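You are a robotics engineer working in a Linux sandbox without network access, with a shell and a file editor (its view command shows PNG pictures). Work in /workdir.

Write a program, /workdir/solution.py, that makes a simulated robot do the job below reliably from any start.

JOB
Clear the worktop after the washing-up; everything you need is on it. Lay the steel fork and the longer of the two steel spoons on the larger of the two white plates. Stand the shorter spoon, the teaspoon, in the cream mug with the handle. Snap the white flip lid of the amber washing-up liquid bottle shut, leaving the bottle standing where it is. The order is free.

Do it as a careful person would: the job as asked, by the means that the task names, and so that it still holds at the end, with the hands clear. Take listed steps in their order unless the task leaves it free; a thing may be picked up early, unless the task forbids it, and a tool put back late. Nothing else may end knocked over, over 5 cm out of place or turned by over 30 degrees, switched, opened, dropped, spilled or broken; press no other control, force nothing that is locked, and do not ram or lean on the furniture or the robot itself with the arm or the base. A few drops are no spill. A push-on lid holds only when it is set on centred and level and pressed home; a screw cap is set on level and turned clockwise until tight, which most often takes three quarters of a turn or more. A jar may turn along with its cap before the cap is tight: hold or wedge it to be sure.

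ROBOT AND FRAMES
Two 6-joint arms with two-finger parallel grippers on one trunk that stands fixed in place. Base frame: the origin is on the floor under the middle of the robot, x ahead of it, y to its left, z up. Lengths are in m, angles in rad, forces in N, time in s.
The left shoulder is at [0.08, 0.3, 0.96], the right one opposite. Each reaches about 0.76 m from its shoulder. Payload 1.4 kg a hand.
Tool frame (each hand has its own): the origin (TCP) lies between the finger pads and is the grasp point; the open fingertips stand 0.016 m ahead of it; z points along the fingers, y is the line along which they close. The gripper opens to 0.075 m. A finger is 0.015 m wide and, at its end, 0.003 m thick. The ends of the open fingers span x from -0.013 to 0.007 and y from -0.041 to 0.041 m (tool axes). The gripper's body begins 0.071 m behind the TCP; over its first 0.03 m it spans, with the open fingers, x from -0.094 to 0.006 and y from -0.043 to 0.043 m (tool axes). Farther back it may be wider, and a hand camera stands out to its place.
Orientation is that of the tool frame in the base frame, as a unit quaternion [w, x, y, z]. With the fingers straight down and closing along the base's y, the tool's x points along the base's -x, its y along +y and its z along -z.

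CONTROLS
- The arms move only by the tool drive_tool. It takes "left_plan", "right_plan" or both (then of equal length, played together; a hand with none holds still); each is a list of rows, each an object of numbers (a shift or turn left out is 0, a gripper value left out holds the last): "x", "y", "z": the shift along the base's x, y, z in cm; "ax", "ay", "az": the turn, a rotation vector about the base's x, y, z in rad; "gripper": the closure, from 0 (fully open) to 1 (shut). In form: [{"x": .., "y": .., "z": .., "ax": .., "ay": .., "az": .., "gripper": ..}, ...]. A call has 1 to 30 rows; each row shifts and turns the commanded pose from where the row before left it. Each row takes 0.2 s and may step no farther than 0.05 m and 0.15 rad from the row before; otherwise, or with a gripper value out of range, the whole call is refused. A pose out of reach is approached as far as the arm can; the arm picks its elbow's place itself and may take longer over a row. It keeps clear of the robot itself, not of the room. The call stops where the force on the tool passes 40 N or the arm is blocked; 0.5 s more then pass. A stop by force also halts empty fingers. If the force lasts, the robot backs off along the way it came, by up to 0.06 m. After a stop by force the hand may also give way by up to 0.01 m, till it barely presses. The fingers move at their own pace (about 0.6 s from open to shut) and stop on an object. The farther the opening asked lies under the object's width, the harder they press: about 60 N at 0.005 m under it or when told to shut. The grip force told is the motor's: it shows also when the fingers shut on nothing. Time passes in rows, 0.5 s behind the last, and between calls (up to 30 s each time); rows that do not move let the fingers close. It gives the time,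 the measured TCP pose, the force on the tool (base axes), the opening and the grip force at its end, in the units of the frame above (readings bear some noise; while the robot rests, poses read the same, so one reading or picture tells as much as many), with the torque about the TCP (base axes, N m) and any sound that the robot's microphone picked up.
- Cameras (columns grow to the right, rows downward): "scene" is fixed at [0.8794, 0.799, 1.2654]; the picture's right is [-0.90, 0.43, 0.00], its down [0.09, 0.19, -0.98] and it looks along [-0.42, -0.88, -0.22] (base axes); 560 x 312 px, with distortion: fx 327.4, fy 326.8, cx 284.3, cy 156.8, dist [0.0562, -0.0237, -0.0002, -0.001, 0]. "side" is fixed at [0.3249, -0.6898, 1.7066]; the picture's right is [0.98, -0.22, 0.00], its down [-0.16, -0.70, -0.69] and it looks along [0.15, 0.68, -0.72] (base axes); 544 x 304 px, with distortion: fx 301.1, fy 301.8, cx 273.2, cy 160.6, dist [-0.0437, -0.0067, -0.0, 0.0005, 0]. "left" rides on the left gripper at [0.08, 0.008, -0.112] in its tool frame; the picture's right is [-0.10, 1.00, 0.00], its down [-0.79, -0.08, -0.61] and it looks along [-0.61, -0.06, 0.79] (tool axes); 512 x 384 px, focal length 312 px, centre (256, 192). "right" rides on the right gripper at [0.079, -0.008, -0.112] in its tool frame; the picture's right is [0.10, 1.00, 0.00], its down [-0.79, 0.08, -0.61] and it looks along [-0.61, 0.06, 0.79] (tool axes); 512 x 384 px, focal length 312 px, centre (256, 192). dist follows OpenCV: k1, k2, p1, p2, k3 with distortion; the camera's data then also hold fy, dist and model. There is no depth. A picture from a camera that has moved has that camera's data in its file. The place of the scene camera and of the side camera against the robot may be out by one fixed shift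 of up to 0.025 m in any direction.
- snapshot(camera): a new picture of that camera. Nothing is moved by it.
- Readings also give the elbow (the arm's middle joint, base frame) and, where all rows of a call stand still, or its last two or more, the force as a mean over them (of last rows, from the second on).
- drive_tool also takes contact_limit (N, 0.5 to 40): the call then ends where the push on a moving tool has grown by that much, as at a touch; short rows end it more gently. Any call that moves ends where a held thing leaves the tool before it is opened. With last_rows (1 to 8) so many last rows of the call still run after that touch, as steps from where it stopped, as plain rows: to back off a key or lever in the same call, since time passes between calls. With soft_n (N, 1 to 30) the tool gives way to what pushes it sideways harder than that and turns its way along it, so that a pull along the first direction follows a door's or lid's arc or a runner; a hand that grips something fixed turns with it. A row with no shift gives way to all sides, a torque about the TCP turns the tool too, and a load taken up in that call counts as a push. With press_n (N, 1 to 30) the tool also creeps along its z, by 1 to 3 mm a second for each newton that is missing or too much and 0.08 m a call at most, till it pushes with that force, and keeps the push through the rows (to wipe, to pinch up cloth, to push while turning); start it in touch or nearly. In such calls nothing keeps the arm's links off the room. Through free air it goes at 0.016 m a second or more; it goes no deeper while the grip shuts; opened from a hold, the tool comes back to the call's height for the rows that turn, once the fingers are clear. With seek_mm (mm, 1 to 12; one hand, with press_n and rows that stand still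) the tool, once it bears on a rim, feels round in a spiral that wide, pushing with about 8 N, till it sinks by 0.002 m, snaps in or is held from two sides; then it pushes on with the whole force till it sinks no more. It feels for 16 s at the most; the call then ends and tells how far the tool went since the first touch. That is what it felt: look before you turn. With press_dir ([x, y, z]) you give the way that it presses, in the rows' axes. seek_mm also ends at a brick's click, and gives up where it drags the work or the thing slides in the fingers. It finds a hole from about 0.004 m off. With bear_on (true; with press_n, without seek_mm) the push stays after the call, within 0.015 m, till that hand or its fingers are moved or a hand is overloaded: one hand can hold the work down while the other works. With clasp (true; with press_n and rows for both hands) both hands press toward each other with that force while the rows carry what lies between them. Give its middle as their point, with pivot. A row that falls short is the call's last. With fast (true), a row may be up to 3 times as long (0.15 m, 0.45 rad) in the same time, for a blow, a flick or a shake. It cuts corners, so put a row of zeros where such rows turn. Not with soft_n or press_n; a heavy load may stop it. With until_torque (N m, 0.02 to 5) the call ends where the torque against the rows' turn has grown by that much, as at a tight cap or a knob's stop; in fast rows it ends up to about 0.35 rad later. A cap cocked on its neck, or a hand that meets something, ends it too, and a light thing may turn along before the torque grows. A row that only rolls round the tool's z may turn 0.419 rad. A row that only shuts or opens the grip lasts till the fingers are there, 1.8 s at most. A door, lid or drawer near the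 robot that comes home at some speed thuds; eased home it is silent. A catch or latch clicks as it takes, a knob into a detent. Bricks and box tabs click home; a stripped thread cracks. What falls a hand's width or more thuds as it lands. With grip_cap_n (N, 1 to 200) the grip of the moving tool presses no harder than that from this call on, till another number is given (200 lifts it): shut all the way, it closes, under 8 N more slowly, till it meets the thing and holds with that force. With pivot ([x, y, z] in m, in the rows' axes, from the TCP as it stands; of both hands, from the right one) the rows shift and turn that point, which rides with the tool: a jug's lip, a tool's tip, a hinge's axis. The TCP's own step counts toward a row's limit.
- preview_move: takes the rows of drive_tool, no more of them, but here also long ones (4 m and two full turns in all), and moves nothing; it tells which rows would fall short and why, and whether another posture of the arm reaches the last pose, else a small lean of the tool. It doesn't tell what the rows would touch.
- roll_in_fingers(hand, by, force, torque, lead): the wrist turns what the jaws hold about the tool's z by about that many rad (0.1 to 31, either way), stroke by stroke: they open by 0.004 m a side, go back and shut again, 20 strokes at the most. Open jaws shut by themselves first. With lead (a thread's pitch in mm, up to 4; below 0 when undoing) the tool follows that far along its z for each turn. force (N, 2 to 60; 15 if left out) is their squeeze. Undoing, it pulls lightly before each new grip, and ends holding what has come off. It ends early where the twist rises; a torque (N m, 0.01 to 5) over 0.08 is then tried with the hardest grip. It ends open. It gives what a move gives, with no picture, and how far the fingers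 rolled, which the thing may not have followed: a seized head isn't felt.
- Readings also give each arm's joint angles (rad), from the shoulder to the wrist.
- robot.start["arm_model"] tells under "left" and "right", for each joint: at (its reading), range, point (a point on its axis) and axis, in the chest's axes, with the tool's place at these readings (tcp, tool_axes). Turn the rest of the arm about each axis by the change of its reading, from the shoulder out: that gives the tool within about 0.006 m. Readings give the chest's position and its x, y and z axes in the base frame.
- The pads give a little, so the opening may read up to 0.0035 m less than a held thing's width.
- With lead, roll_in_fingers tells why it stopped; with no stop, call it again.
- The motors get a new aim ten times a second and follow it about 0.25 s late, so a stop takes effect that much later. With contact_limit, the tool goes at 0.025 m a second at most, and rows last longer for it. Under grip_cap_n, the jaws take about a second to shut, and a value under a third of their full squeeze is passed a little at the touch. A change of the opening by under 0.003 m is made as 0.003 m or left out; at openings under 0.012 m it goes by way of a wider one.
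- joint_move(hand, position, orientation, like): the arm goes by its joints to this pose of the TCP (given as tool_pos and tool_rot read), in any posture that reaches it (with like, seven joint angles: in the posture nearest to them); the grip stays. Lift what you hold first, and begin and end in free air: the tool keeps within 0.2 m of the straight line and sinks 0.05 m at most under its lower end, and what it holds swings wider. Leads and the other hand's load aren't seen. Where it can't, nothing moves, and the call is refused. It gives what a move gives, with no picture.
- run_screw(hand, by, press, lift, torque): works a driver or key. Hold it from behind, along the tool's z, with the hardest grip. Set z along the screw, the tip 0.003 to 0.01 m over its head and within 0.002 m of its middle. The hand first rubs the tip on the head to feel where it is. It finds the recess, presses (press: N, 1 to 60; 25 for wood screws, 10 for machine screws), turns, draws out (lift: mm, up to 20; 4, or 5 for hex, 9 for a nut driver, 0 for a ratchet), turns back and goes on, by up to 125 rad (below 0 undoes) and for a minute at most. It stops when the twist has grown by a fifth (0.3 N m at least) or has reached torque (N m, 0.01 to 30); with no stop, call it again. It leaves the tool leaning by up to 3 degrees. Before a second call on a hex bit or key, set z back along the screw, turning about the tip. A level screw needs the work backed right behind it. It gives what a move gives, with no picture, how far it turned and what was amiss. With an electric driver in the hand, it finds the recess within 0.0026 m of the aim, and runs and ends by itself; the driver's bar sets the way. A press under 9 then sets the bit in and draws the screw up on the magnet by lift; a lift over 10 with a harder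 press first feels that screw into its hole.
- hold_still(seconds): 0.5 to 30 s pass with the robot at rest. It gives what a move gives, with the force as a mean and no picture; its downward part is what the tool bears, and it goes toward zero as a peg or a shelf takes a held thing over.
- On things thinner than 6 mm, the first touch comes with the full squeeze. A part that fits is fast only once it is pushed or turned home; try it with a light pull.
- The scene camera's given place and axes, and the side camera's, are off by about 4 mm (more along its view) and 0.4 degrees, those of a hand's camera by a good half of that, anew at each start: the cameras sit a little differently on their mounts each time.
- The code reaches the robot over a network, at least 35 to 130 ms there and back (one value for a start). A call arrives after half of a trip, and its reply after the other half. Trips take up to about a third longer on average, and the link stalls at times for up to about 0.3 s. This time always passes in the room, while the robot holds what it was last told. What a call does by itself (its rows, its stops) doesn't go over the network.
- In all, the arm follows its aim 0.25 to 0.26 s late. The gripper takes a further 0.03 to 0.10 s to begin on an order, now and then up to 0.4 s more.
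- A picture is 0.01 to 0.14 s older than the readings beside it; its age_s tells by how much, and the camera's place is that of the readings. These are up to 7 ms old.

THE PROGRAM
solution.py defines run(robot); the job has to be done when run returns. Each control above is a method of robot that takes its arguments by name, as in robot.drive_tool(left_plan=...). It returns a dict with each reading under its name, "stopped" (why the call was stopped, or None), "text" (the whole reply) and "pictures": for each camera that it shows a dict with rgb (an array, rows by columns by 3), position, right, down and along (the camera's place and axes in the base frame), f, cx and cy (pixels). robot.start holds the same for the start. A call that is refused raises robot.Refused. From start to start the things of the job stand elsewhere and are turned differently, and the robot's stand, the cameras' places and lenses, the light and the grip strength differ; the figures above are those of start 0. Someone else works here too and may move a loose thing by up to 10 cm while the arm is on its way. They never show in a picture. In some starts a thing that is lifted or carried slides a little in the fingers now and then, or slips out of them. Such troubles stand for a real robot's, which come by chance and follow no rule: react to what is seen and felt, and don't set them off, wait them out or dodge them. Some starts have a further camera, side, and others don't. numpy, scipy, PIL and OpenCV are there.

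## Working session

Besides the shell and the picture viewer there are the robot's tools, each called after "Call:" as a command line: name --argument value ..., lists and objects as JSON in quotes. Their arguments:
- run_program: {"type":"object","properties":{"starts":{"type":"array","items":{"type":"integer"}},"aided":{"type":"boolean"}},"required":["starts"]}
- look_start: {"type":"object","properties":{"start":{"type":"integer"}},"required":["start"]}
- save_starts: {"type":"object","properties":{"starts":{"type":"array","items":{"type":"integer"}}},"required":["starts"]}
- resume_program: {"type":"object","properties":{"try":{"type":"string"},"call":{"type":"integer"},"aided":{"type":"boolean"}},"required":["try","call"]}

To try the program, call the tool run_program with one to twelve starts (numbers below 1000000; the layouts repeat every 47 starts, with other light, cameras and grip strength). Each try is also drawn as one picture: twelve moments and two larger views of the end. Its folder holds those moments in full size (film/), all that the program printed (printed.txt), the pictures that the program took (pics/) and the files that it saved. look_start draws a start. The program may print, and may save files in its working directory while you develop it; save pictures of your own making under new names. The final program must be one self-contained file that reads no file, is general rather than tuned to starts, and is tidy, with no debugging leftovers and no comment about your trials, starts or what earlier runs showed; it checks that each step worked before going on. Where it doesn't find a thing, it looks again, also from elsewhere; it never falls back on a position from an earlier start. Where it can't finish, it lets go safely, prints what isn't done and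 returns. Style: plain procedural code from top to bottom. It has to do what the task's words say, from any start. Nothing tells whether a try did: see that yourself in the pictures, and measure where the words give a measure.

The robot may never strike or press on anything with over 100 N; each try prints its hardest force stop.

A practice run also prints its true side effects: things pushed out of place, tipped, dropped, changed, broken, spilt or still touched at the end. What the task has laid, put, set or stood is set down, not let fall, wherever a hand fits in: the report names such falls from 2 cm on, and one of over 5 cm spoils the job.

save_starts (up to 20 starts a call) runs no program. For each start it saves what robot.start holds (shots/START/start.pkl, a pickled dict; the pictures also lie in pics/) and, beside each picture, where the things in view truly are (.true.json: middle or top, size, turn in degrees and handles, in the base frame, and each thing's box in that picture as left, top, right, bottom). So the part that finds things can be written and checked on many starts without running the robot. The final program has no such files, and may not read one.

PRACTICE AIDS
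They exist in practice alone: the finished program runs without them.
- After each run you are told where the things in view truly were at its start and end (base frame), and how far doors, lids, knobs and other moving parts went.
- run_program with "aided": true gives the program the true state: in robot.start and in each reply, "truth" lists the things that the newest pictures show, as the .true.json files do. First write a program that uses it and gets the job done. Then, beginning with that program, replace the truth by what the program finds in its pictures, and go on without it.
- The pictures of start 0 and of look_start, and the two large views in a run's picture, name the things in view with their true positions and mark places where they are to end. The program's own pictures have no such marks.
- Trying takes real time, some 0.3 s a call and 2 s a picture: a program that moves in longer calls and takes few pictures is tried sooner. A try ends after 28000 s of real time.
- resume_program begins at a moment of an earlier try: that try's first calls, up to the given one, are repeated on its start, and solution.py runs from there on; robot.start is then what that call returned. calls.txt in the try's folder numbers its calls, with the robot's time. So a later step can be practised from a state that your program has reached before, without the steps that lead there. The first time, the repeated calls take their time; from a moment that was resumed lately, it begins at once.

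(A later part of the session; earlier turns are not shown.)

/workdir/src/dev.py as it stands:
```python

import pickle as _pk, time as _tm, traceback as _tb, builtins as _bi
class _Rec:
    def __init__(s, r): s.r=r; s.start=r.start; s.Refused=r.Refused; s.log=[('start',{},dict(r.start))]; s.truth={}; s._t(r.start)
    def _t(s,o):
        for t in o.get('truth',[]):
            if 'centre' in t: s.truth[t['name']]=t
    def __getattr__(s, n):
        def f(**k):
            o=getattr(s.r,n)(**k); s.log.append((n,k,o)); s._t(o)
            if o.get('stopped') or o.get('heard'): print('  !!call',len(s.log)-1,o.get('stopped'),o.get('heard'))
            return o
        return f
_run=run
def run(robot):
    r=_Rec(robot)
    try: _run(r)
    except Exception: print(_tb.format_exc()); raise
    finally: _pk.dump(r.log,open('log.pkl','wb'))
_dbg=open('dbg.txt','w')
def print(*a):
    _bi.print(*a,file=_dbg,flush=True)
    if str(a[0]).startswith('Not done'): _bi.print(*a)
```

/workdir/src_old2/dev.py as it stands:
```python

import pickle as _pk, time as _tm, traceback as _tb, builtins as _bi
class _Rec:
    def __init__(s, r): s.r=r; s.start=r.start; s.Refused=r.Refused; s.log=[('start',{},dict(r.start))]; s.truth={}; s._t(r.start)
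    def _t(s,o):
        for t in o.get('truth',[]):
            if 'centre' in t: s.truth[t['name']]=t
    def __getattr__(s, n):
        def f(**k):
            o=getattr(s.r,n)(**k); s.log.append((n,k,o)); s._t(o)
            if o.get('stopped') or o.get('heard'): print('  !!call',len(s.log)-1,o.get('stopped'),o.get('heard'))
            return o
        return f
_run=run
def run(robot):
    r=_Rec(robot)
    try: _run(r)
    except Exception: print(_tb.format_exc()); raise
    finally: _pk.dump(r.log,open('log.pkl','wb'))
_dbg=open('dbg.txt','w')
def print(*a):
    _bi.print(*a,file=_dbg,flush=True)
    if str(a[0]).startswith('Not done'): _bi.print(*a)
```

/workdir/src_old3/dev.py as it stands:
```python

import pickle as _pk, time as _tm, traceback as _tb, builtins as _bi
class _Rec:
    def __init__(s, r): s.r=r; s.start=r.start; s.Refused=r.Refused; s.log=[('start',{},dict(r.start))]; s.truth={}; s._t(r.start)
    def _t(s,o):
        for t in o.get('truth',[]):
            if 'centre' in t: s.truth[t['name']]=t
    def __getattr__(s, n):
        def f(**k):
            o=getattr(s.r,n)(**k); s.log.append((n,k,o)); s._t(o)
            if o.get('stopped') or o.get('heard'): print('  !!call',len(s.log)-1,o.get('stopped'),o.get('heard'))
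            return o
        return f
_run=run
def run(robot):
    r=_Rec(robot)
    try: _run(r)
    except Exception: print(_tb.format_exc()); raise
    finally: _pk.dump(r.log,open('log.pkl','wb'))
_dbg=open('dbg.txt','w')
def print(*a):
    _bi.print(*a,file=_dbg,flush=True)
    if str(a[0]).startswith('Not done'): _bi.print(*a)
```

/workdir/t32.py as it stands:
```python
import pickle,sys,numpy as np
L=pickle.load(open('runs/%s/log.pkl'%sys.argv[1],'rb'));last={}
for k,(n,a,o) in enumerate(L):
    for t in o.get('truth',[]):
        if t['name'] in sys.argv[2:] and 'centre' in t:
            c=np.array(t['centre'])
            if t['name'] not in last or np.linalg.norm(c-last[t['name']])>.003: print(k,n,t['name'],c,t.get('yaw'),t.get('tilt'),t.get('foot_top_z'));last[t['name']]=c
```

Call:
run_program --starts '[6,24,31,32,33,34,35,36]' --aided true

```text
start 6: the program ran to its end; ended at 392 s after 233 calls; force stops 1, the hardest at 40 N; side effects: none; picture: runs/017_start6/film.png
truly, at the start (base frame, m): fork middle [0.627, 0.2, 0.911], turned 7.0 degrees; dinner plate middle [0.452, -0.074, 0.912], turned -90.0 degrees; spoon middle [0.446, 0.21, 0.909], turned -100.0 degrees; teaspoon middle [0.41, -0.341, 0.907], turned -38.0 degrees; flip lid of the washing-up liquid middle [0.756, -0.065, 1.113], turned to 70.0 degrees (shut 0.0, open 150.0); spray bottle middle [0.5, 0.403, 1.035], turned -90.0 degrees; mug middle [0.552, -0.347, 0.947], turned -67.0 degrees; spray bottle trigger middle [0.5, 0.439, 1.125], turned to -0.0 degrees (shut 0.0, open 20.0); middle cupboard drawer middle [0.675, -0.37, 0.777], slid to 0.0 (shut 0.0, open 0.665); top drawer unit drawer middle [0.675, 0.19, 0.777], slid to 0.0 (shut 0.0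, open 0.665); side plate middle [0.71, 0.355, 0.91], turned -90.0 degrees
truly, at the end (base frame, m): fork middle [0.462, -0.056, 0.922], turned -13.0 degrees; dinner plate middle [0.452, -0.074, 0.912], turned -90.0 degrees; spoon middle [0.456, -0.1, 0.921], turned 164.0 degrees; teaspoon middle [0.535, -0.307, 0.973], turned -61.0 degrees; mug top [0.545, -0.331, 0.907], turned -66.0 degrees; flip lid of the washing-up liquid middle [0.756, -0.065, 1.113], turned to 70.0 degrees (shut 0.0, open 150.0); spray bottle middle [0.5, 0.403, 1.035], turned -90.0 degrees; spray bottle trigger middle [0.5, 0.439, 1.125], turned to -0.0 degrees (shut 0.0, open 20.0); mug middle [0.552, -0.347, 0.947], turned -66.0 degrees
truly, parts that move: flip lid of the washing-up liquid turns from 0 (shut) to 150 (open) degrees: 70 at the start, 70 to 70 on the way, 70 at the end; spray bottle trigger turns from 0 (shut) to 20 (open) degrees: -0 at the start, -0 to -0 on the way, -0 at the end; middle cupboard drawer slides from 0 (shut) to 665 (open) mm: 0 at the start, 0 to 0 on the way, 0 at the end; top drawer unit drawer slides from 0 (shut) to 665 (open) mm: 0 at the start, 0 to 0 on the way, 0 at the end; tank lid turns from 0 (shut) to 160 (open) degrees: 141.2 at the start, 141.2 to 141.2 on the way, 141.2 at the end

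start 24: the program ran to its end; ended at 443 s after 255 calls; force stops 0; side effects: none; picture: runs/017_start24/film.png
truly, at the start (base frame, m): fork middle [0.625, 0.191, 0.911], turned 165.0 degrees; dinner plate middle [0.5, -0.033, 0.912], turned -90.0 degrees; spoon middle [0.416, 0.286, 0.909], turned -88.0 degrees; teaspoon middle [0.496, -0.292, 0.907], turned 2.0 degrees; mug top [0.538, -0.447, 0.907], turned -35.0 degrees; flip lid of the washing-up liquid middle [0.75, -0.125, 1.113], turned to 70.0 degrees (shut 0.0, open 150.0); spray bottle middle [0.5, 0.403, 1.035], turned -90.0 degrees; mug middle [0.553, -0.457, 0.947], turned -35.0 degrees; middle cupboard drawer middle [0.675, -0.37, 0.777], slid to 0.0 (shut 0.0, open 0.665); top drawer unit drawer middle [0.675, 0.19, 0.777], slid to 0.0 (shut 0.0, open 0.665); side plate middle [0.71, 0.355, 0.91], turned -90.0 degrees
truly, at the end (base frame, m): fork middle [0.493, -0.044, 0.922], turned 150.0 degrees; dinner plate middle [0.5, -0.032, 0.912], turned -90.0 degrees; spoon middle [0.525, -0.01, 0.921], turned 153.0 degrees; teaspoon middle [0.553, -0.458, 0.969], turned 150.0 degrees; mug top [0.538, -0.447, 0.907], turned -34.0 degrees; flip lid of the washing-up liquid middle [0.765, -0.122, 1.101], turned to -0.0 degrees (shut 0.0, open 150.0); spray bottle middle [0.5, 0.403, 1.035], turned -90.0 degrees; mug middle [0.553, -0.457, 0.947], turned -34.0 degrees
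truly, parts that move: flip lid of the washing-up liquid turns from 0 (shut) to 150 (open) degrees: 70 at the start, -0 to 70 on the way, -0 at the end; middle cupboard drawer slides from 0 (shut) to 665 (open) mm: 0 at the start, 0 to 0 on the way, 0 at the end; top drawer unit drawer slides from 0 (shut) to 665 (open) mm: 0 at the start, 0 to 0 on the way, 0 at the end; spray bottle trigger turns from 0 (shut) to 20 (open) degrees: -0 at the start, -0 to -0 on the way, -0 at the end; tank lid turns from 0 (shut) to 160 (open) degrees: 141.2 at the start, 141.2 to 141.2 on the way, 141.2 at the end

start 31: the program ran to its end; ended at 442 s after 270 calls; force stops 0; side effects: none; picture: runs/017_start31/film.png
truly, at the start (base frame, m): fork middle [0.541, 0.216, 0.911], turned 180.0 degrees; dinner plate middle [0.45, 0.017, 0.912], turned -90.0 degrees; spoon middle [0.334, 0.328, 0.909], turned -96.0 degrees; teaspoon middle [0.437, -0.185, 0.907], turned -158.0 degrees; mug top [0.448, -0.415, 0.907], turned 113.0 degrees; flip lid of the washing-up liquid middle [0.674, -0.043, 1.113], turned to 70.0 degrees (shut 0.0, open 150.0); spray bottle middle [0.45, 0.453, 1.035], turned -90.0 degrees; mug middle [0.441, -0.398, 0.947], turned 113.0 degrees; side plate middle [0.66, 0.405, 0.91], turned -90.0 degrees; top drawer unit drawer middle [0.625, 0.24, 0.777], slid to 0.0 (shut 0.0, open 0.665); sponge middle [0.66, 0.09, 0.916]
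truly, at the end (base frame, m): fork middle [0.451, -0.002, 0.923], turned -180.0 degrees; dinner plate middle [0.45, 0.018, 0.912], turned -90.0 degrees; spoon middle [0.461, 0.048, 0.922], turned -175.0 degrees; teaspoon middle [0.463, -0.418, 0.967], turned 165.0 degrees; mug top [0.448, -0.415, 0.907], turned 113.0 degrees; flip lid of the washing-up liquid middle [0.679, -0.058, 1.101], turned to -0.0 degrees (shut 0.0, open 150.0); spray bottle middle [0.45, 0.453, 1.035], turned -90.0 degrees; mug middle [0.441, -0.398, 0.947], turned 113.0 degrees
truly, parts that move: flip lid of the washing-up liquid turns from 0 (shut) to 150 (open) degrees: 70 at the start, -0 to 70 on the way, -0 at the end; top drawer unit drawer slides from 0 (shut) to 665 (open) mm: 0 at the start, 0 to 0 on the way, 0 at the end; spray bottle trigger turns from 0 (shut) to 20 (open) degrees: -0 at the start, -0 to -0 on the way, -0 at the end; middle cupboard drawer slides from 0 (shut) to 665 (open) mm: 0 at the start, 0 to 0 on the way, 0 at the end; second drawer unit drawer slides from 0 (shut) to 665 (open) mm: 0 at the start, 0 to 0 on the way, 0 at the end; tank lid turns from 0 (shut) to 160 (open) degrees: 141.2 at the start, 141.2 to 141.2 on the way, 141.2 at the end

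start 32: the program ran to its end; ended at 425 s after 247 calls; force stops 0; side effects: none; picture: runs/017_start32/film.png
truly, at the start (base frame, m): fork middle [0.599, 0.27, 0.911], turned 82.0 degrees; dinner plate middle [0.506, 0.017, 0.912], turned -3.0 degrees; spoon middle [0.472, 0.269, 0.909], turned -101.0 degrees; teaspoon middle [0.501, -0.214, 0.907], turned 40.0 degrees; mug top [0.599, -0.363, 0.907], turned 2.0 degrees; flip lid of the washing-up liquid middle [0.723, -0.029, 1.113], turned to 70.0 degrees (shut 0.0, open 150.0); spray bottle middle [0.55, 0.453, 1.035], turned -90.0 degrees; mug middle [0.617, -0.362, 0.947], turned 2.0 degrees; spray bottle trigger middle [0.55, 0.489, 1.125], turned to -0.0 degrees (shut 0.0, open 20.0); middle cupboard drawer middle [0.725, -0.32, 0.777], slid to 0.0 (shut 0.0, open 0.665); top drawer unit drawer middle [0.725, 0.24, 0.777], slid to 0.0 (shut 0.0, open 0.665)
truly, at the end (base frame, m): fork middle [0.519, -0.003, 0.923], turned 31.0 degrees; dinner plate middle [0.506, 0.017, 0.912], turned -3.0 degrees; spoon middle [0.505, 0.032, 0.921], turned -137.0 degrees; teaspoon middle [0.615, -0.371, 0.969], turned 162.0 degrees; mug top [0.599, -0.363, 0.907], turned 3.0 degrees; flip lid of the washing-up liquid middle [0.715, -0.017, 1.101], turned to -0.0 degrees (shut 0.0, open 150.0); spray bottle middle [0.55, 0.453, 1.035], turned -90.0 degrees; spray bottle trigger middle [0.55, 0.489, 1.125], turned to -0.0 degrees (shut 0.0, open 20.0); mug middle [0.617, -0.362, 0.947], turned 3.0 degrees
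truly, parts that move: flip lid of the washing-up liquid turns from 0 (shut) to 150 (open) degrees: 70 at the start, -0 to 70 on the way, -0 at the end; spray bottle trigger turns from 0 (shut) to 20 (open) degrees: -0 at the start, -0 to -0 on the way, -0 at the end; middle cupboard drawer slides from 0 (shut) to 665 (open) mm: 0 at the start, 0 to 0 on the way, 0 at the end; top drawer unit drawer slides from 0 (shut) to 665 (open) mm: 0 at the start, 0 to 0 on the way, 0 at the end; second drawer unit drawer slides from 0 (shut) to 665 (open) mm: 0 at the start, 0 to 0 on the way, 0 at the end; tank lid turns from 0 (shut) to 160 (open) degrees: 141.2 at the start, 141.2 to 141.2 on the way, 141.2 at the end

start 33: the program ran to its end; ended at 345 s after 211 calls; force stops 0; side effects: none; picture: runs/017_start33/film.png
truly, at the start (base frame, m): fork middle [0.475, 0.351, 0.911], turned -90.0 degrees; dinner plate middle [0.45, 0.117, 0.912], turned -90.0 degrees; spoon middle [0.44, 0.38, 0.909], turned -90.0 degrees; teaspoon middle [0.397, -0.062, 0.907], turned 15.0 degrees; mug top [0.502, -0.293, 0.907], turned -59.0 degrees; flip lid of the washing-up liquid middle [0.636, -0.01, 1.113], turned to 70.0 degrees (shut 0.0, open 150.0); spray bottle middle [0.45, 0.553, 1.035], turned -90.0 degrees; spray bottle trigger middle [0.45, 0.589, 1.125], turned to -0.0 degrees (shut 0.0, open 20.0); mug middle [0.511, -0.308, 0.947], turned -59.0 degrees; side plate middle [0.66, 0.505, 0.91], turned -90.0 degrees
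truly, at the end (base frame, m): fork middle [0.442, 0.136, 0.922], turned -151.0 degrees; dinner plate middle [0.45, 0.117, 0.912], turned -90.0 degrees; spoon middle [0.471, 0.104, 0.921], turned -152.0 degrees; teaspoon middle [0.509, -0.273, 0.97], turned -118.0 degrees; mug top [0.502, -0.293, 0.907], turned -59.0 degrees; flip lid of the washing-up liquid middle [0.636, 0.005, 1.101], turned to -0.0 degrees (shut 0.0, open 150.0); spray bottle middle [0.45, 0.553, 1.035], turned -90.0 degrees; spray bottle trigger middle [0.45, 0.589, 1.125], turned to -0.0 degrees (shut 0.0, open 20.0); mug middle [0.511, -0.308, 0.947], turned -59.0 degrees
truly, parts that move: flip lid of the washing-up liquid turns from 0 (shut) to 150 (open) degrees: 70 at the start, -0 to 70 on the way, -0 at the end; spray bottle trigger turns from 0 (shut) to 20 (open) degrees: -0 at the start, -0 to -0 on the way, -0 at the end; top drawer unit drawer slides from 0 (shut) to 665 (open) mm: 0 at the start, 0 to 0 on the way, 0 at the end; middle cupboard drawer slides from 0 (shut) to 665 (open) mm: 0 at the start, 0 to 0 on the way, 0 at the end; tank lid turns from 0 (shut) to 160 (open) degrees: 141.2 at the start, 141.2 to 141.2 on the way, 141.2 at the end

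start 34: the program ran to its end; ended at 407 s after 245 calls; force stops 0; side effects: none; picture: runs/017_start34/film.png
truly, at the start (base frame, m): fork middle [0.525, 0.401, 0.911], turned -90.0 degrees; dinner plate middle [0.5, 0.167, 0.912], turned -90.0 degrees; spoon middle [0.436, 0.427, 0.909], turned -82.0 degrees; teaspoon middle [0.489, -0.059, 0.907], turned 55.0 degrees; flip lid of the washing-up liquid middle [0.734, 0.094, 1.113], turned to 70.0 degrees (shut 0.0, open 150.0); mug middle [0.53, -0.296, 0.947], turned 15.0 degrees; spray bottle middle [0.5, 0.603, 1.035], turned -90.0 degrees; middle cupboard drawer middle [0.675, -0.17, 0.777], slid to 0.0 (shut 0.0, open 0.665); side plate middle [0.71, 0.555, 0.91], turned -90.0 degrees; top drawer unit drawer middle [0.675, 0.39, 0.777], slid to 0.0 (shut 0.0, open 0.665)
truly, at the end (base frame, m): fork middle [0.516, 0.156, 0.922], turned -135.0 degrees; dinner plate middle [0.5, 0.167, 0.912], turned -90.0 degrees; spoon middle [0.485, 0.194, 0.921], turned -131.0 degrees; teaspoon middle [0.523, -0.321, 0.971], turned 117.0 degrees; mug top [0.513, -0.301, 0.907], turned 15.0 degrees; flip lid of the washing-up liquid middle [0.749, 0.098, 1.101], turned to -0.0 degrees (shut 0.0, open 150.0); mug middle [0.53, -0.296, 0.947], turned 15.0 degrees; spray bottle middle [0.5, 0.603, 1.035], turned -90.0 degrees
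truly, parts that move: flip lid of the washing-up liquid turns from 0 (shut) to 150 (open) degrees: 70 at the start, -0 to 70 on the way, -0 at the end; middle cupboard drawer slides from 0 (shut) to 665 (open) mm: 0 at the start, 0 to 0 on the way, 0 at the end; top drawer unit drawer slides from 0 (shut) to 665 (open) mm: 0 at the start, 0 to 0 on the way, 0 at the end; spray bottle trigger turns from 0 (shut) to 20 (open) degrees: -0 at the start, -0 to -0 on the way, -0 at the end; second drawer unit drawer slides from 0 (shut) to 665 (open) mm: 0 at the start, 0 to 0 on the way, 0 at the end; tank lid turns from 0 (shut) to 160 (open) degrees: 141.2 at the start, 141.2 to 141.2 on the way, 141.2 at the end

start 35: the program ran to its end; ended at 373 s after 221 calls; force stops 0; side effects: none; picture: runs/017_start35/film.png
truly, at the start (base frame, m): fork middle [0.347, 0.477, 0.911], turned 93.0 degrees; dinner plate middle [0.45, 0.217, 0.912], turned -90.0 degrees; spoon middle [0.44, 0.48, 0.909], turned -90.0 degrees; teaspoon middle [0.362, -0.049, 0.907], turned -67.0 degrees; mug top [0.48, -0.069, 0.907], turned 22.0 degrees; flip lid of the washing-up liquid middle [0.701, 0.103, 1.113], turned to 70.0 degrees (shut 0.0, open 150.0); sponge middle [0.66, 0.29, 0.916]; spray bottle middle [0.45, 0.653, 1.035], turned -90.0 degrees; mug middle [0.497, -0.062, 0.947], turned 22.0 degrees; washing-up liquid middle [0.69, 0.112, 0.997], turned -129.0 degrees; washing-up liquid cap middle [0.69, 0.112, 1.091], turned -129.0 degrees; top drawer unit drawer middle [0.625, 0.44, 0.777], slid to 0.0 (shut 0.0, open 0.665)
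truly, at the end (base frame, m): fork middle [0.44, 0.236, 0.923], turned 30.0 degrees; dinner plate middle [0.45, 0.218, 0.912], turned -90.0 degrees; spoon middle [0.469, 0.206, 0.921], turned -149.0 degrees; teaspoon middle [0.496, -0.07, 0.969], turned -156.0 degrees; mug top [0.48, -0.069, 0.907], turned 22.0 degrees; flip lid of the washing-up liquid middle [0.689, 0.113, 1.101], turned to -0.0 degrees (shut 0.0, open 150.0); spray bottle middle [0.45, 0.653, 1.035], turned -90.0 degrees; mug middle [0.497, -0.062, 0.947], turned 22.0 degrees
truly, parts that move: flip lid of the washing-up liquid turns from 0 (shut) to 150 (open) degrees: 70 at the start, -0 to 70.1 on the way, -0 at the end; top drawer unit drawer slides from 0 (shut) to 665 (open) mm: 0 at the start, 0 to 0 on the way, 0 at the end; spray bottle trigger turns from 0 (shut) to 20 (open) degrees: -0 at the start, -0 to -0 on the way, -0 at the end; tank lid turns from 0 (shut) to 160 (open) degrees: 141.2 at the start, 141.2 to 141.2 on the way, 141.2 at the end; middle cupboard drawer slides from 0 (shut) to 665 (open) mm: 0 at the start, 0 to 0 on the way, 0 at the end

start 36: the program ran to its end; ended at 330 s after 183 calls; force stops 0; side effects: dessert spoon on the floor; dessert spoon was dropped, not set down; picture: runs/017_start36/film.png
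truly, at the start (base frame, m): fork middle [0.605, 0.28, 0.911], turned 12.0 degrees; dinner plate middle [0.5, 0.067, 0.912], turned -90.0 degrees; spoon middle [0.407, 0.402, 0.909], turned 86.0 degrees; teaspoon middle [0.415, -0.153, 0.907], turned 90.0 degrees; mug top [0.483, -0.403, 0.907], turned -37.0 degrees; flip lid of the washing-up liquid middle [0.729, -0.016, 1.113], turned to 70.0 degrees (shut 0.0, open 150.0); mug middle [0.497, -0.414, 0.947], turned -37.0 degrees; spray bottle middle [0.5, 0.503, 1.035], turned -90.0 degrees; top drawer unit drawer middle [0.675, 0.29, 0.777], slid to 0.0 (shut 0.0, open 0.665); middle cupboard drawer middle [0.675, -0.27, 0.777], slid to 0.0 (shut 0.0, open 0.665); spray bottle trigger middle [0.5, 0.539, 1.125], turned to -0.0 degrees (shut 0.0, open 20.0); side plate middle [0.71, 0.455, 0.91], turned -90.0 degrees; sponge middle [0.71, 0.14, 0.916]; second drawer unit drawer middle [0.675, 0.29, 0.633], slid to 0.0 (shut 0.0, open 0.665)
truly, at the end (base frame, m): fork middle [0.497, 0.045, 0.923], turned -1.0 degrees; dinner plate middle [0.5, 0.067, 0.912], turned -90.0 degrees; spoon middle [0.217, 0.143, 0.037], turned -144.0 degrees; teaspoon middle [0.49, -0.418, 0.968], turned 121.0 degrees; mug top [0.483, -0.403, 0.907], turned -37.0 degrees; flip lid of the washing-up liquid middle [0.743, -0.01, 1.101], turned to -0.0 degrees (shut 0.0, open 150.0); mug middle [0.497, -0.414, 0.947], turned -37.0 degrees; spray bottle middle [0.5, 0.503, 1.035], turned -90.0 degrees; spray bottle trigger middle [0.5, 0.539, 1.125], turned to -0.0 degrees (shut 0.0, open 20.0)
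truly, parts that move: flip lid of the washing-up liquid turns from 0 (shut) to 150 (open) degrees: 70 at the start, -0 to 70 on the way, -0 at the end; top drawer unit drawer slides from 0 (shut) to 665 (open) mm: 0 at the start, 0 to 0 on the way, -0 at the end; middle cupboard drawer slides from 0 (shut) to 665 (open) mm: 0 at the start, 0 to 0 on the way, 0 at the end; spray bottle trigger turns from 0 (shut) to 20 (open) degrees: -0 at the start, -0 to -0 on the way, -0 at the end; second drawer unit drawer slides from 0 (shut) to 665 (open) mm: 0 at the start, 0 to 0 on the way, 0 at the end
```

```bash
cd /workdir && export OMP_NUM_THREADS=1 OPENBLAS_NUM_THREADS=1 && python anom.py 17; echo ------; cat runs/017_start36/dbg.txt | cut -c1-260
```

```text
## 017_start24
  cap shift [ 0.001 -0.002 0.005] 0.09 away 1.0
  cap shift [-0. 0.001 -0.01 ] 0.36 away 0.99
  lid [336. 0.] 0.45 26
== fork left B t30 b0 s4 plate
  confirm plate v29 [0 1 0] seen 0.25 score 0.32
== teaspoon right H t30 b-4 s-32 mug
  confirm teaspoon v41 [ 2 -2 0] seen 1.0 score -0.01
  == teaspoon right H t20 b0 s-15 None
  == teaspoon right B t-10 b0 s-17 mug
## 017_start31
== fork left B t20 b0 s-14 plate
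  !!call 108 stopped in row 8 (left hand): the held thing left the tool; the commanded pose is now the measured one None
  MISSED c108 tipz 48 err [ 0 0 48] [ 0. -0.4 0. ] F [-0. -0. -1.] w 0.0 39.3
  == fork left B t20 b0 s-14 plate
  confirm fork v26 [-1 -1 10] seen 0.71 score 0.01
  == fork left B t30 b0 s4 plate
  MISSED c138 tipz 8 err [-12 1 8] [0.1 1.3 0.1] F [8. 1. 1.] w 0.024 0.0
  == fork left B t30 b0 s4 plate
## 017_start32
  note bottle [ 0.699 -0.002 1.494 0. 0. 0. ] 0.29 v0+12
== fork left H t20 b-15 s4 plate
  confirm fork v21 [ 8 -1 -10] seen 0.79 score 0.64
== spoon left H t-10 b4 s-7 plate
  inhand [-4 1 4] 24 0.0
  inhand [-5 3 8] 96 2.0
  == teaspoon right H t10 b0 s-14 None
  == teaspoon right B t-10 b0 s-25 mug
  confirm fork v48 [-4 -7 53] seen 0.96 score 0.22
## 017_start33
## 017_start34
== fork left B t10 b-9 s-15 plate
  confirm fork v22 [1 0 1] seen 0.75 score 0.01
  MISSED c91 tipz 21 err [-4 -3 21] [-0. -0.3 -0.2] F [-7. -2. -1.] w 0.0262 0.0
  == fork left B t30 b-9 s4 plate
== spoon left B t20 b-4 s-11 plate
  !!call 150 stopped in row 7 (left hand): the held thing left the tool; the commanded pose is now the measured one None
  MISSED c150 tipz 34 err [-1 0 34] [-0.2 0.9 -0.3] F [-0. -0. -0.] w 0.0 46.2
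  == spoon left B t10 b-4 s-11 plate
  inhand [-2 0 8] 22 0.0
## 017_start35
== teaspoon right B t-10 b-4 s-17 mug
  confirm teaspoon v37 [ 1 -1 1] seen 0.81 score 0.02
  MISSED c156 tipz 20 err [-3 3 20] [-0.1 -0.1 0.1] F [2. 5. 0.] w 0.025 0.1
  == teaspoon right B t-10 b0 s-17 mug
  inhand [2 2 6] 91 0.0
  inhand [3 0 8] 100 75.0
  inhand [3 4 8] 101 75.0
  confirm mug v45 [1 0 0] seen 0.56 score 0.25
  inhand [4 2 6] 101 75.0
  inhand [2 4 6] 101 75.0
## 017_start36
== spoon left H t30 b0 s-10 plate
  confirm spoon v28 [2 2 0] seen 0.89 score 0.39
  !!call 124 stopped in row 13 (left hand): the held thing left the tool; the commanded pose is now the measured one thud
  over c124 tipz 95 err [-71 137 50] [ 0. 3.2 34. ] F [ 1. 0. -0.] w 0.0 40.9
  inhand [-195 22 -931] 24 3.0
  note spoon [ 0.511 0.062 3.541 0.013 -0.06 -0.32 ] 0.31 v30+3 truth [0.217, 0.143, 0.037] -144.0 19
  note spoon [0.518 0.061 0.269 0.014 0.015 0.056] 0.34 v30+4 truth [0.217, 0.143, 0.037] -144.0 19
  note spoon [ 0.511 0.061 3.526 0.013 -0.06 -0.32 ] 0.41 v30+5 truth [0.217, 0.143, 0.037] -144.0 19
== teaspoon right B t-10 b0 s-25 mug
  note spoon [ 0.514 0.06 3.579 0.014 -0.075 -0.292] 0.46 v45+3 truth [0.217, 0.143, 0.037] -144.0 19
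## 017_start6
  inhand [ 9 -3 4] 107 106.0
  inhand [ 9 -3 4] 108 107.0
  note fork [ 0.573 0.212 1.06 -0.006 0.09 3.114] 0.72 v14+3 truth [0.57, 0.213, 0.902] 61.0 175
== fork left H t40 b-9 s51 plate
  confirm fork v18 [ 0 1 -1] seen 0.71 score 0.39
  inhand [ 0 3 -3] 175 0.0
  inhand [ 3 4 -5] 175 0.0
  inhand [ 3 2 -7] 174 2.0
  end c93 tipz 29 err [ 3 -4 16] [-1.3 -1.1 -0.1] F [ 2. -3. 11.] w 0.0232 51.7
  !!call 94 stopped in row 1 (left hand): the force on the tool passed its limit at 40 N (the readings are from after the stop); the commanded
  note fork [ 0.467 -0.063 -0.222 0.013 0.12 3.242] 0.79 v21+3 truth [0.462, -0.056, 0.922] -13.0 174
== spoon left B t30 b-9 s6 plate
  confirm spoon v24 [ 1 -1 -10] seen 0.93 score 0.0
  == spoon left B t30 b-9 s6 plate
  note teaspoon [ 0.469 -0.468 0.807 -0.006 -0.03 3.17 ] 0.7 v37+3 truth [0.466, -0.469, 0.908] 44.0 176
== teaspoon right B t-10 b0 s-31 mug
  inhand [-3 0 6] 177 0.0
  confirm fork v48 [ -1 6 -21] seen 0.97 score 0.3
------
note plate [0.499 0.068 0.    0.    0.    0.   ] 0.74 v0+12 truth [0.5, 0.067, 0.912] -90.0 0
note mug [ 0.48 -0.4   0.    0.    0.    0.  ] 0.49 v0+12 truth [0.497, -0.414, 0.947] -37.0 0
note bottle [ 0.73  -0.002  2.061  0.     0.     0.   ] 0.35 v0+12
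note spray [ 0.5    0.5   -1.571  0.     0.     0.   ] 0.9 v0+12 truth [0.5, 0.503, 1.035] -90.0 0
note fork [ 0.602  0.28   0.2   -0.     0.     0.028] 0.63 v0+12 truth [0.605, 0.28, 0.911] 12.0 0
note teaspoon [ 0.415 -0.152  1.556 -0.     0.    -0.06 ] 0.75 v0+12 truth [0.415, -0.153, 0.907] 90.0 0
note spoon [ 0.405  0.402  1.493 -0.     0.    -0.028] 0.62 v0+12 truth [0.407, 0.402, 0.909] 86.0 0
  confirm bottle v15 [ 8 -7  0] seen 1.0 score 0.81
  confirm bottle v15 [ -1   1 233] seen 1.0 score 0.88
  confirm bottle v15 [   1   -2 -300] seen 0.87 score 0.95
  confirm bottle v15 [ 0  0 33] seen 1.0 score 0.79
lid [24. 70.] 0.39 16
   truth lid 23.0 70.0 cap err [-4  0]
cap shift [ 0.002 -0.003 -0.004] 0.54 away 1.0
   way c48 pad [-45 -19  52] aim [-43 -20  48] pitch 6.5 F [-0.  0.  1.] 70.0 [ 727  -16 1096]
   way c51 pad [-45 -20  23] aim [-48 -23  32] pitch 6.7 F [6. 2. 1.] 70.0 [ 727  -16 1096]
   way c54 pad [-31 -14  20] aim [-30 -13  16] pitch 7.2 F [-8. -3. -3.] 70.0 [ 727  -16 1096]
   way c56 pad [-17  -8  24] aim [-15  -7  17] pitch 5.4 F [-12.  -4.  -3.] 62.0 [ 727  -16 1096]
  !!call 58 None click
   way c60 pad [ 0  0 24] aim [ 0  0 25] pitch -0.2 F [-5. -2. -2.] -0.0 [ 727  -16 1096]
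   press c61 pad [ 0  0 24] aim [ 0  0 25] pitch -0.2 F [-5. -2. -2.] -0.0 [ 727  -16 1096]
   back c63 pad [-110  -45   40] aim [-112  -44   46] pitch 25.0 F [-9. -5. -7.] -0.0 [ 727  -16 1096]
  confirm bottle v20 [  1   0 167] seen 1.0 score 0.81
  confirm bottle v20 [  0   0 -67] seen 0.93 score 0.83
  confirm bottle v20 [   0    0 -133] seen 0.87 score 0.94
  confirm bottle v20 [ 0  0 67] seen 1.0 score 0.79
lid [228.   5.] 0.54 21
   truth lid 23.0 -0.0 cap err [-3  0]
== fork left H t30 b0 s-15 plate
  hover c78 tipz 67 err [-4  1  2] [-0.3  0.3 -0.2] F [-4.  1.  0.] w 0.0 38.4
  confirm fork v21 [4 0 0] seen 0.89 score 0.54
  confirm fork v22 [ 1  1 10] seen 0.48 score 0.74
  near c84 tipz 19 err [ 0 -1  2] [ 0.  -0.3 -0.1] F [-7.  0. -2.] w 0.0257 0.0
  down c85 tipz 1 err [ 1 -1  1] [-0.  -0.3 -0.1] F [-8. -1. -0.] w 0.0257 0.0
  lifted c88 tipz 44 err [-3 -1 -1] [-0.1  0.1 -0.2] F [-6.  0. -3.] w 0.0065 52.2
    inhand [-3  0  8] 1 0.0
  over c91 tipz 44 err [-1  0 -1] [ 0.2 -0.   0.1] F [ 3. -2. -0.] w 0.0065 52.7
    inhand [-2  2  7] 1 0.0
  confirm plate v23 [ 3 -2  0] seen 0.33 score 0.97
  low c96 tipz 21 err [0 0 0] [-0.   0.1 -0. ] F [-0.  0.  0.] w 0.0065 53.3
    inhand [-3  0  8] 4 4.0
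  confirm plate v24 [1 2 0] seen 0.28 score 0.88
  end c99 tipz 16 err [1 0 1] [-0.   0.1 -0. ] F [ 2. -1.  2.] w 0.0065 53.3
note fork [ 0.495  0.047 -0.016  0.013 -0.09   0.004] 0.97 v25+3 truth [0.497, 0.045, 0.923] -1.0 6
== spoon left H t30 b0 s-10 plate
  hover c110 tipz 69 err [ 0 -2  4] [-0.2 -0.6 -0.6] F [-0. -1.  1.] w 0.0 36.3
  confirm spoon v28 [2 2 0] seen 0.89 score 0.39
  confirm spoon v29 [0 0 0] seen 0.61 score 0.54
  near c118 tipz 16 err [ 0  0 -2] [-0.2  0.3  0.1] F [ 5. -1.  0.] w 0.026 0.0
  down c119 tipz 2 err [3 2 2] [ 0.1 -0.9  0. ] F [ 0. -2.  5.] w 0.026 0.6
  lifted c122 tipz 38 err [-3  1 -7] [-0.1  1.2 -0.1] F [-0.  0. -2.] w 0.0062 52.4
    inhand [-3  1  6] 7 1.0
  !!call 124 stopped in row 13 (left hand): the held thing left the tool; the commanded pose is now the measured one thud
  over c124 tipz 95 err [-71 137  50] [ 0.   3.2 34. ] F [ 1.  0. -0.] w 0.0 40.9
    inhand [-195   22 -931] 24 3.0
note spoon [ 0.511  0.062  3.541  0.013 -0.06  -0.32 ] 0.31 v30+3 truth [0.217, 0.143, 0.037] -144.0 19
note spoon [0.518 0.061 0.269 0.014 0.015 0.056] 0.34 v30+4 truth [0.217, 0.143, 0.037] -144.0 19
note spoon [ 0.511  0.061  3.526  0.013 -0.06  -0.32 ] 0.41 v30+5 truth [0.217, 0.143, 0.037] -144.0 19
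== teaspoon right B t-10 b0 s-25 mug
  confirm mug v35 [ 2 -2  0] seen 1.0 score 0.88
  hover c141 tipz 79 err [ 2 -3  5] [-0.3 -0.8  0.1] F [ 2. -1.  3.] w 0.0 40.8
  confirm teaspoon v36 [1 0 0] seen 0.68 score 0.63
  confirm teaspoon v37 [ 0 -1 21] seen 0.79 score 0.62
  near c147 tipz 20 err [ 0 -1  0] [-0.1 -0.4  0.2] F [ 0. -1.  1.] w 0.0254 0.0
  down c148 tipz 2 err [ 1 -2  2] [-0.1 -0.4  0.2] F [ 2. -3.  8.] w 0.0254 0.1
  lifted c151 tipz 37 err [ 0 -1 -8] [-0.2  1.1  0.2] F [-1. -0. -3.] w 0.0065 53.0
    inhand [1 2 3] 1 1.0
  over c154 tipz 199 err [1 0 0] [-0.1  0.2  0.1] F [ 1.  1. -2.] w 0.0065 52.8
    inhand [2 1 7] 75 75.0
  confirm mug v38 [0 0 0] seen 0.0 score 0.0
  low c159 tipz 100 err [-1  0 -1] [0.  0.4 0.3] F [-3. -1. -1.] w 0.0065 52.9
    inhand [2 2 5] 75 75.0
  confirm mug v39 [1 1 0] seen 0.52 score 0.56
  end c162 tipz 97 err [0 0 2] [-0.1  0.2  0.1] F [1. 0. 2.] w 0.0065 53.0
in mug 0.46 [ 0.505 -0.445  1.017] 43
   truth teaspoon [0.49, -0.418, 0.968] 121.0 63 [0.902, 1.034]
  confirm fork v43 [-1  0  0] seen 1.0 score 0.31
  confirm spoon v44 [  4  -1 -11] seen 1.0 score 0.1
note spoon [ 0.514  0.06   3.579  0.014 -0.075 -0.292] 0.46 v45+3 truth [0.217, 0.143, 0.037] -144.0 19
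Done: lid shut
Done: fork on the plate
Done: spoon on the plate
Done: teaspoon in the mug
```

```bash
cd /workdir && export OMP_NUM_THREADS=1 OPENBLAS_NUM_THREADS=1 && python t32.py 017_start36 spoon | cut -c1-200; cat mk.sh; wc -l src/*.py
```

```text
0 start spoon [0.407 0.402 0.909] 86.0 0 [0.9, 0.918]
121 drive_tool spoon [0.404 0.402 0.944] 84.0 7 [0.931, 0.957]
124 drive_tool spoon [0.184 0.137 0.108] -129.0 44 [0.035, 0.181]
125 snapshot spoon [0.208 0.14  0.076] -140.0 24 [0.034, 0.118]
126 drive_tool spoon [0.217 0.143 0.037] -144.0 19 [-0.002, 0.076]
#!/bin/sh
# ./mk.sh [x files]: debug build; ./mk.sh final: tidy build
cd /workdir
if [ "$1" = final ]; then cat src/p*.py | grep -v '#DBG' > solution.py; else cat src/p*.py src/dbg.py "$@" src/dev.py > solution.py; fi
python -m py_compile solution.py; python -m pyflakes solution.py 2>/dev/null | head
   30 src/dbg.py
   23 src/dev.py
  292 src/p1_arm.py
  226 src/p2_views.py
  125 src/p3_solids.py
  210 src/p4_cutlery.py
  139 src/p5_ways.py
  117 src/p6_things.py
  294 src/p7_handling.py
  147 src/p8_lid.py
   44 src/p9_run.py
   22 src/x_flip.py
    5 src/x_head.py
   37 src/x_lid.py
   39 src/x_pick.py
   27 src/x_survey.py
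 1777 total
```

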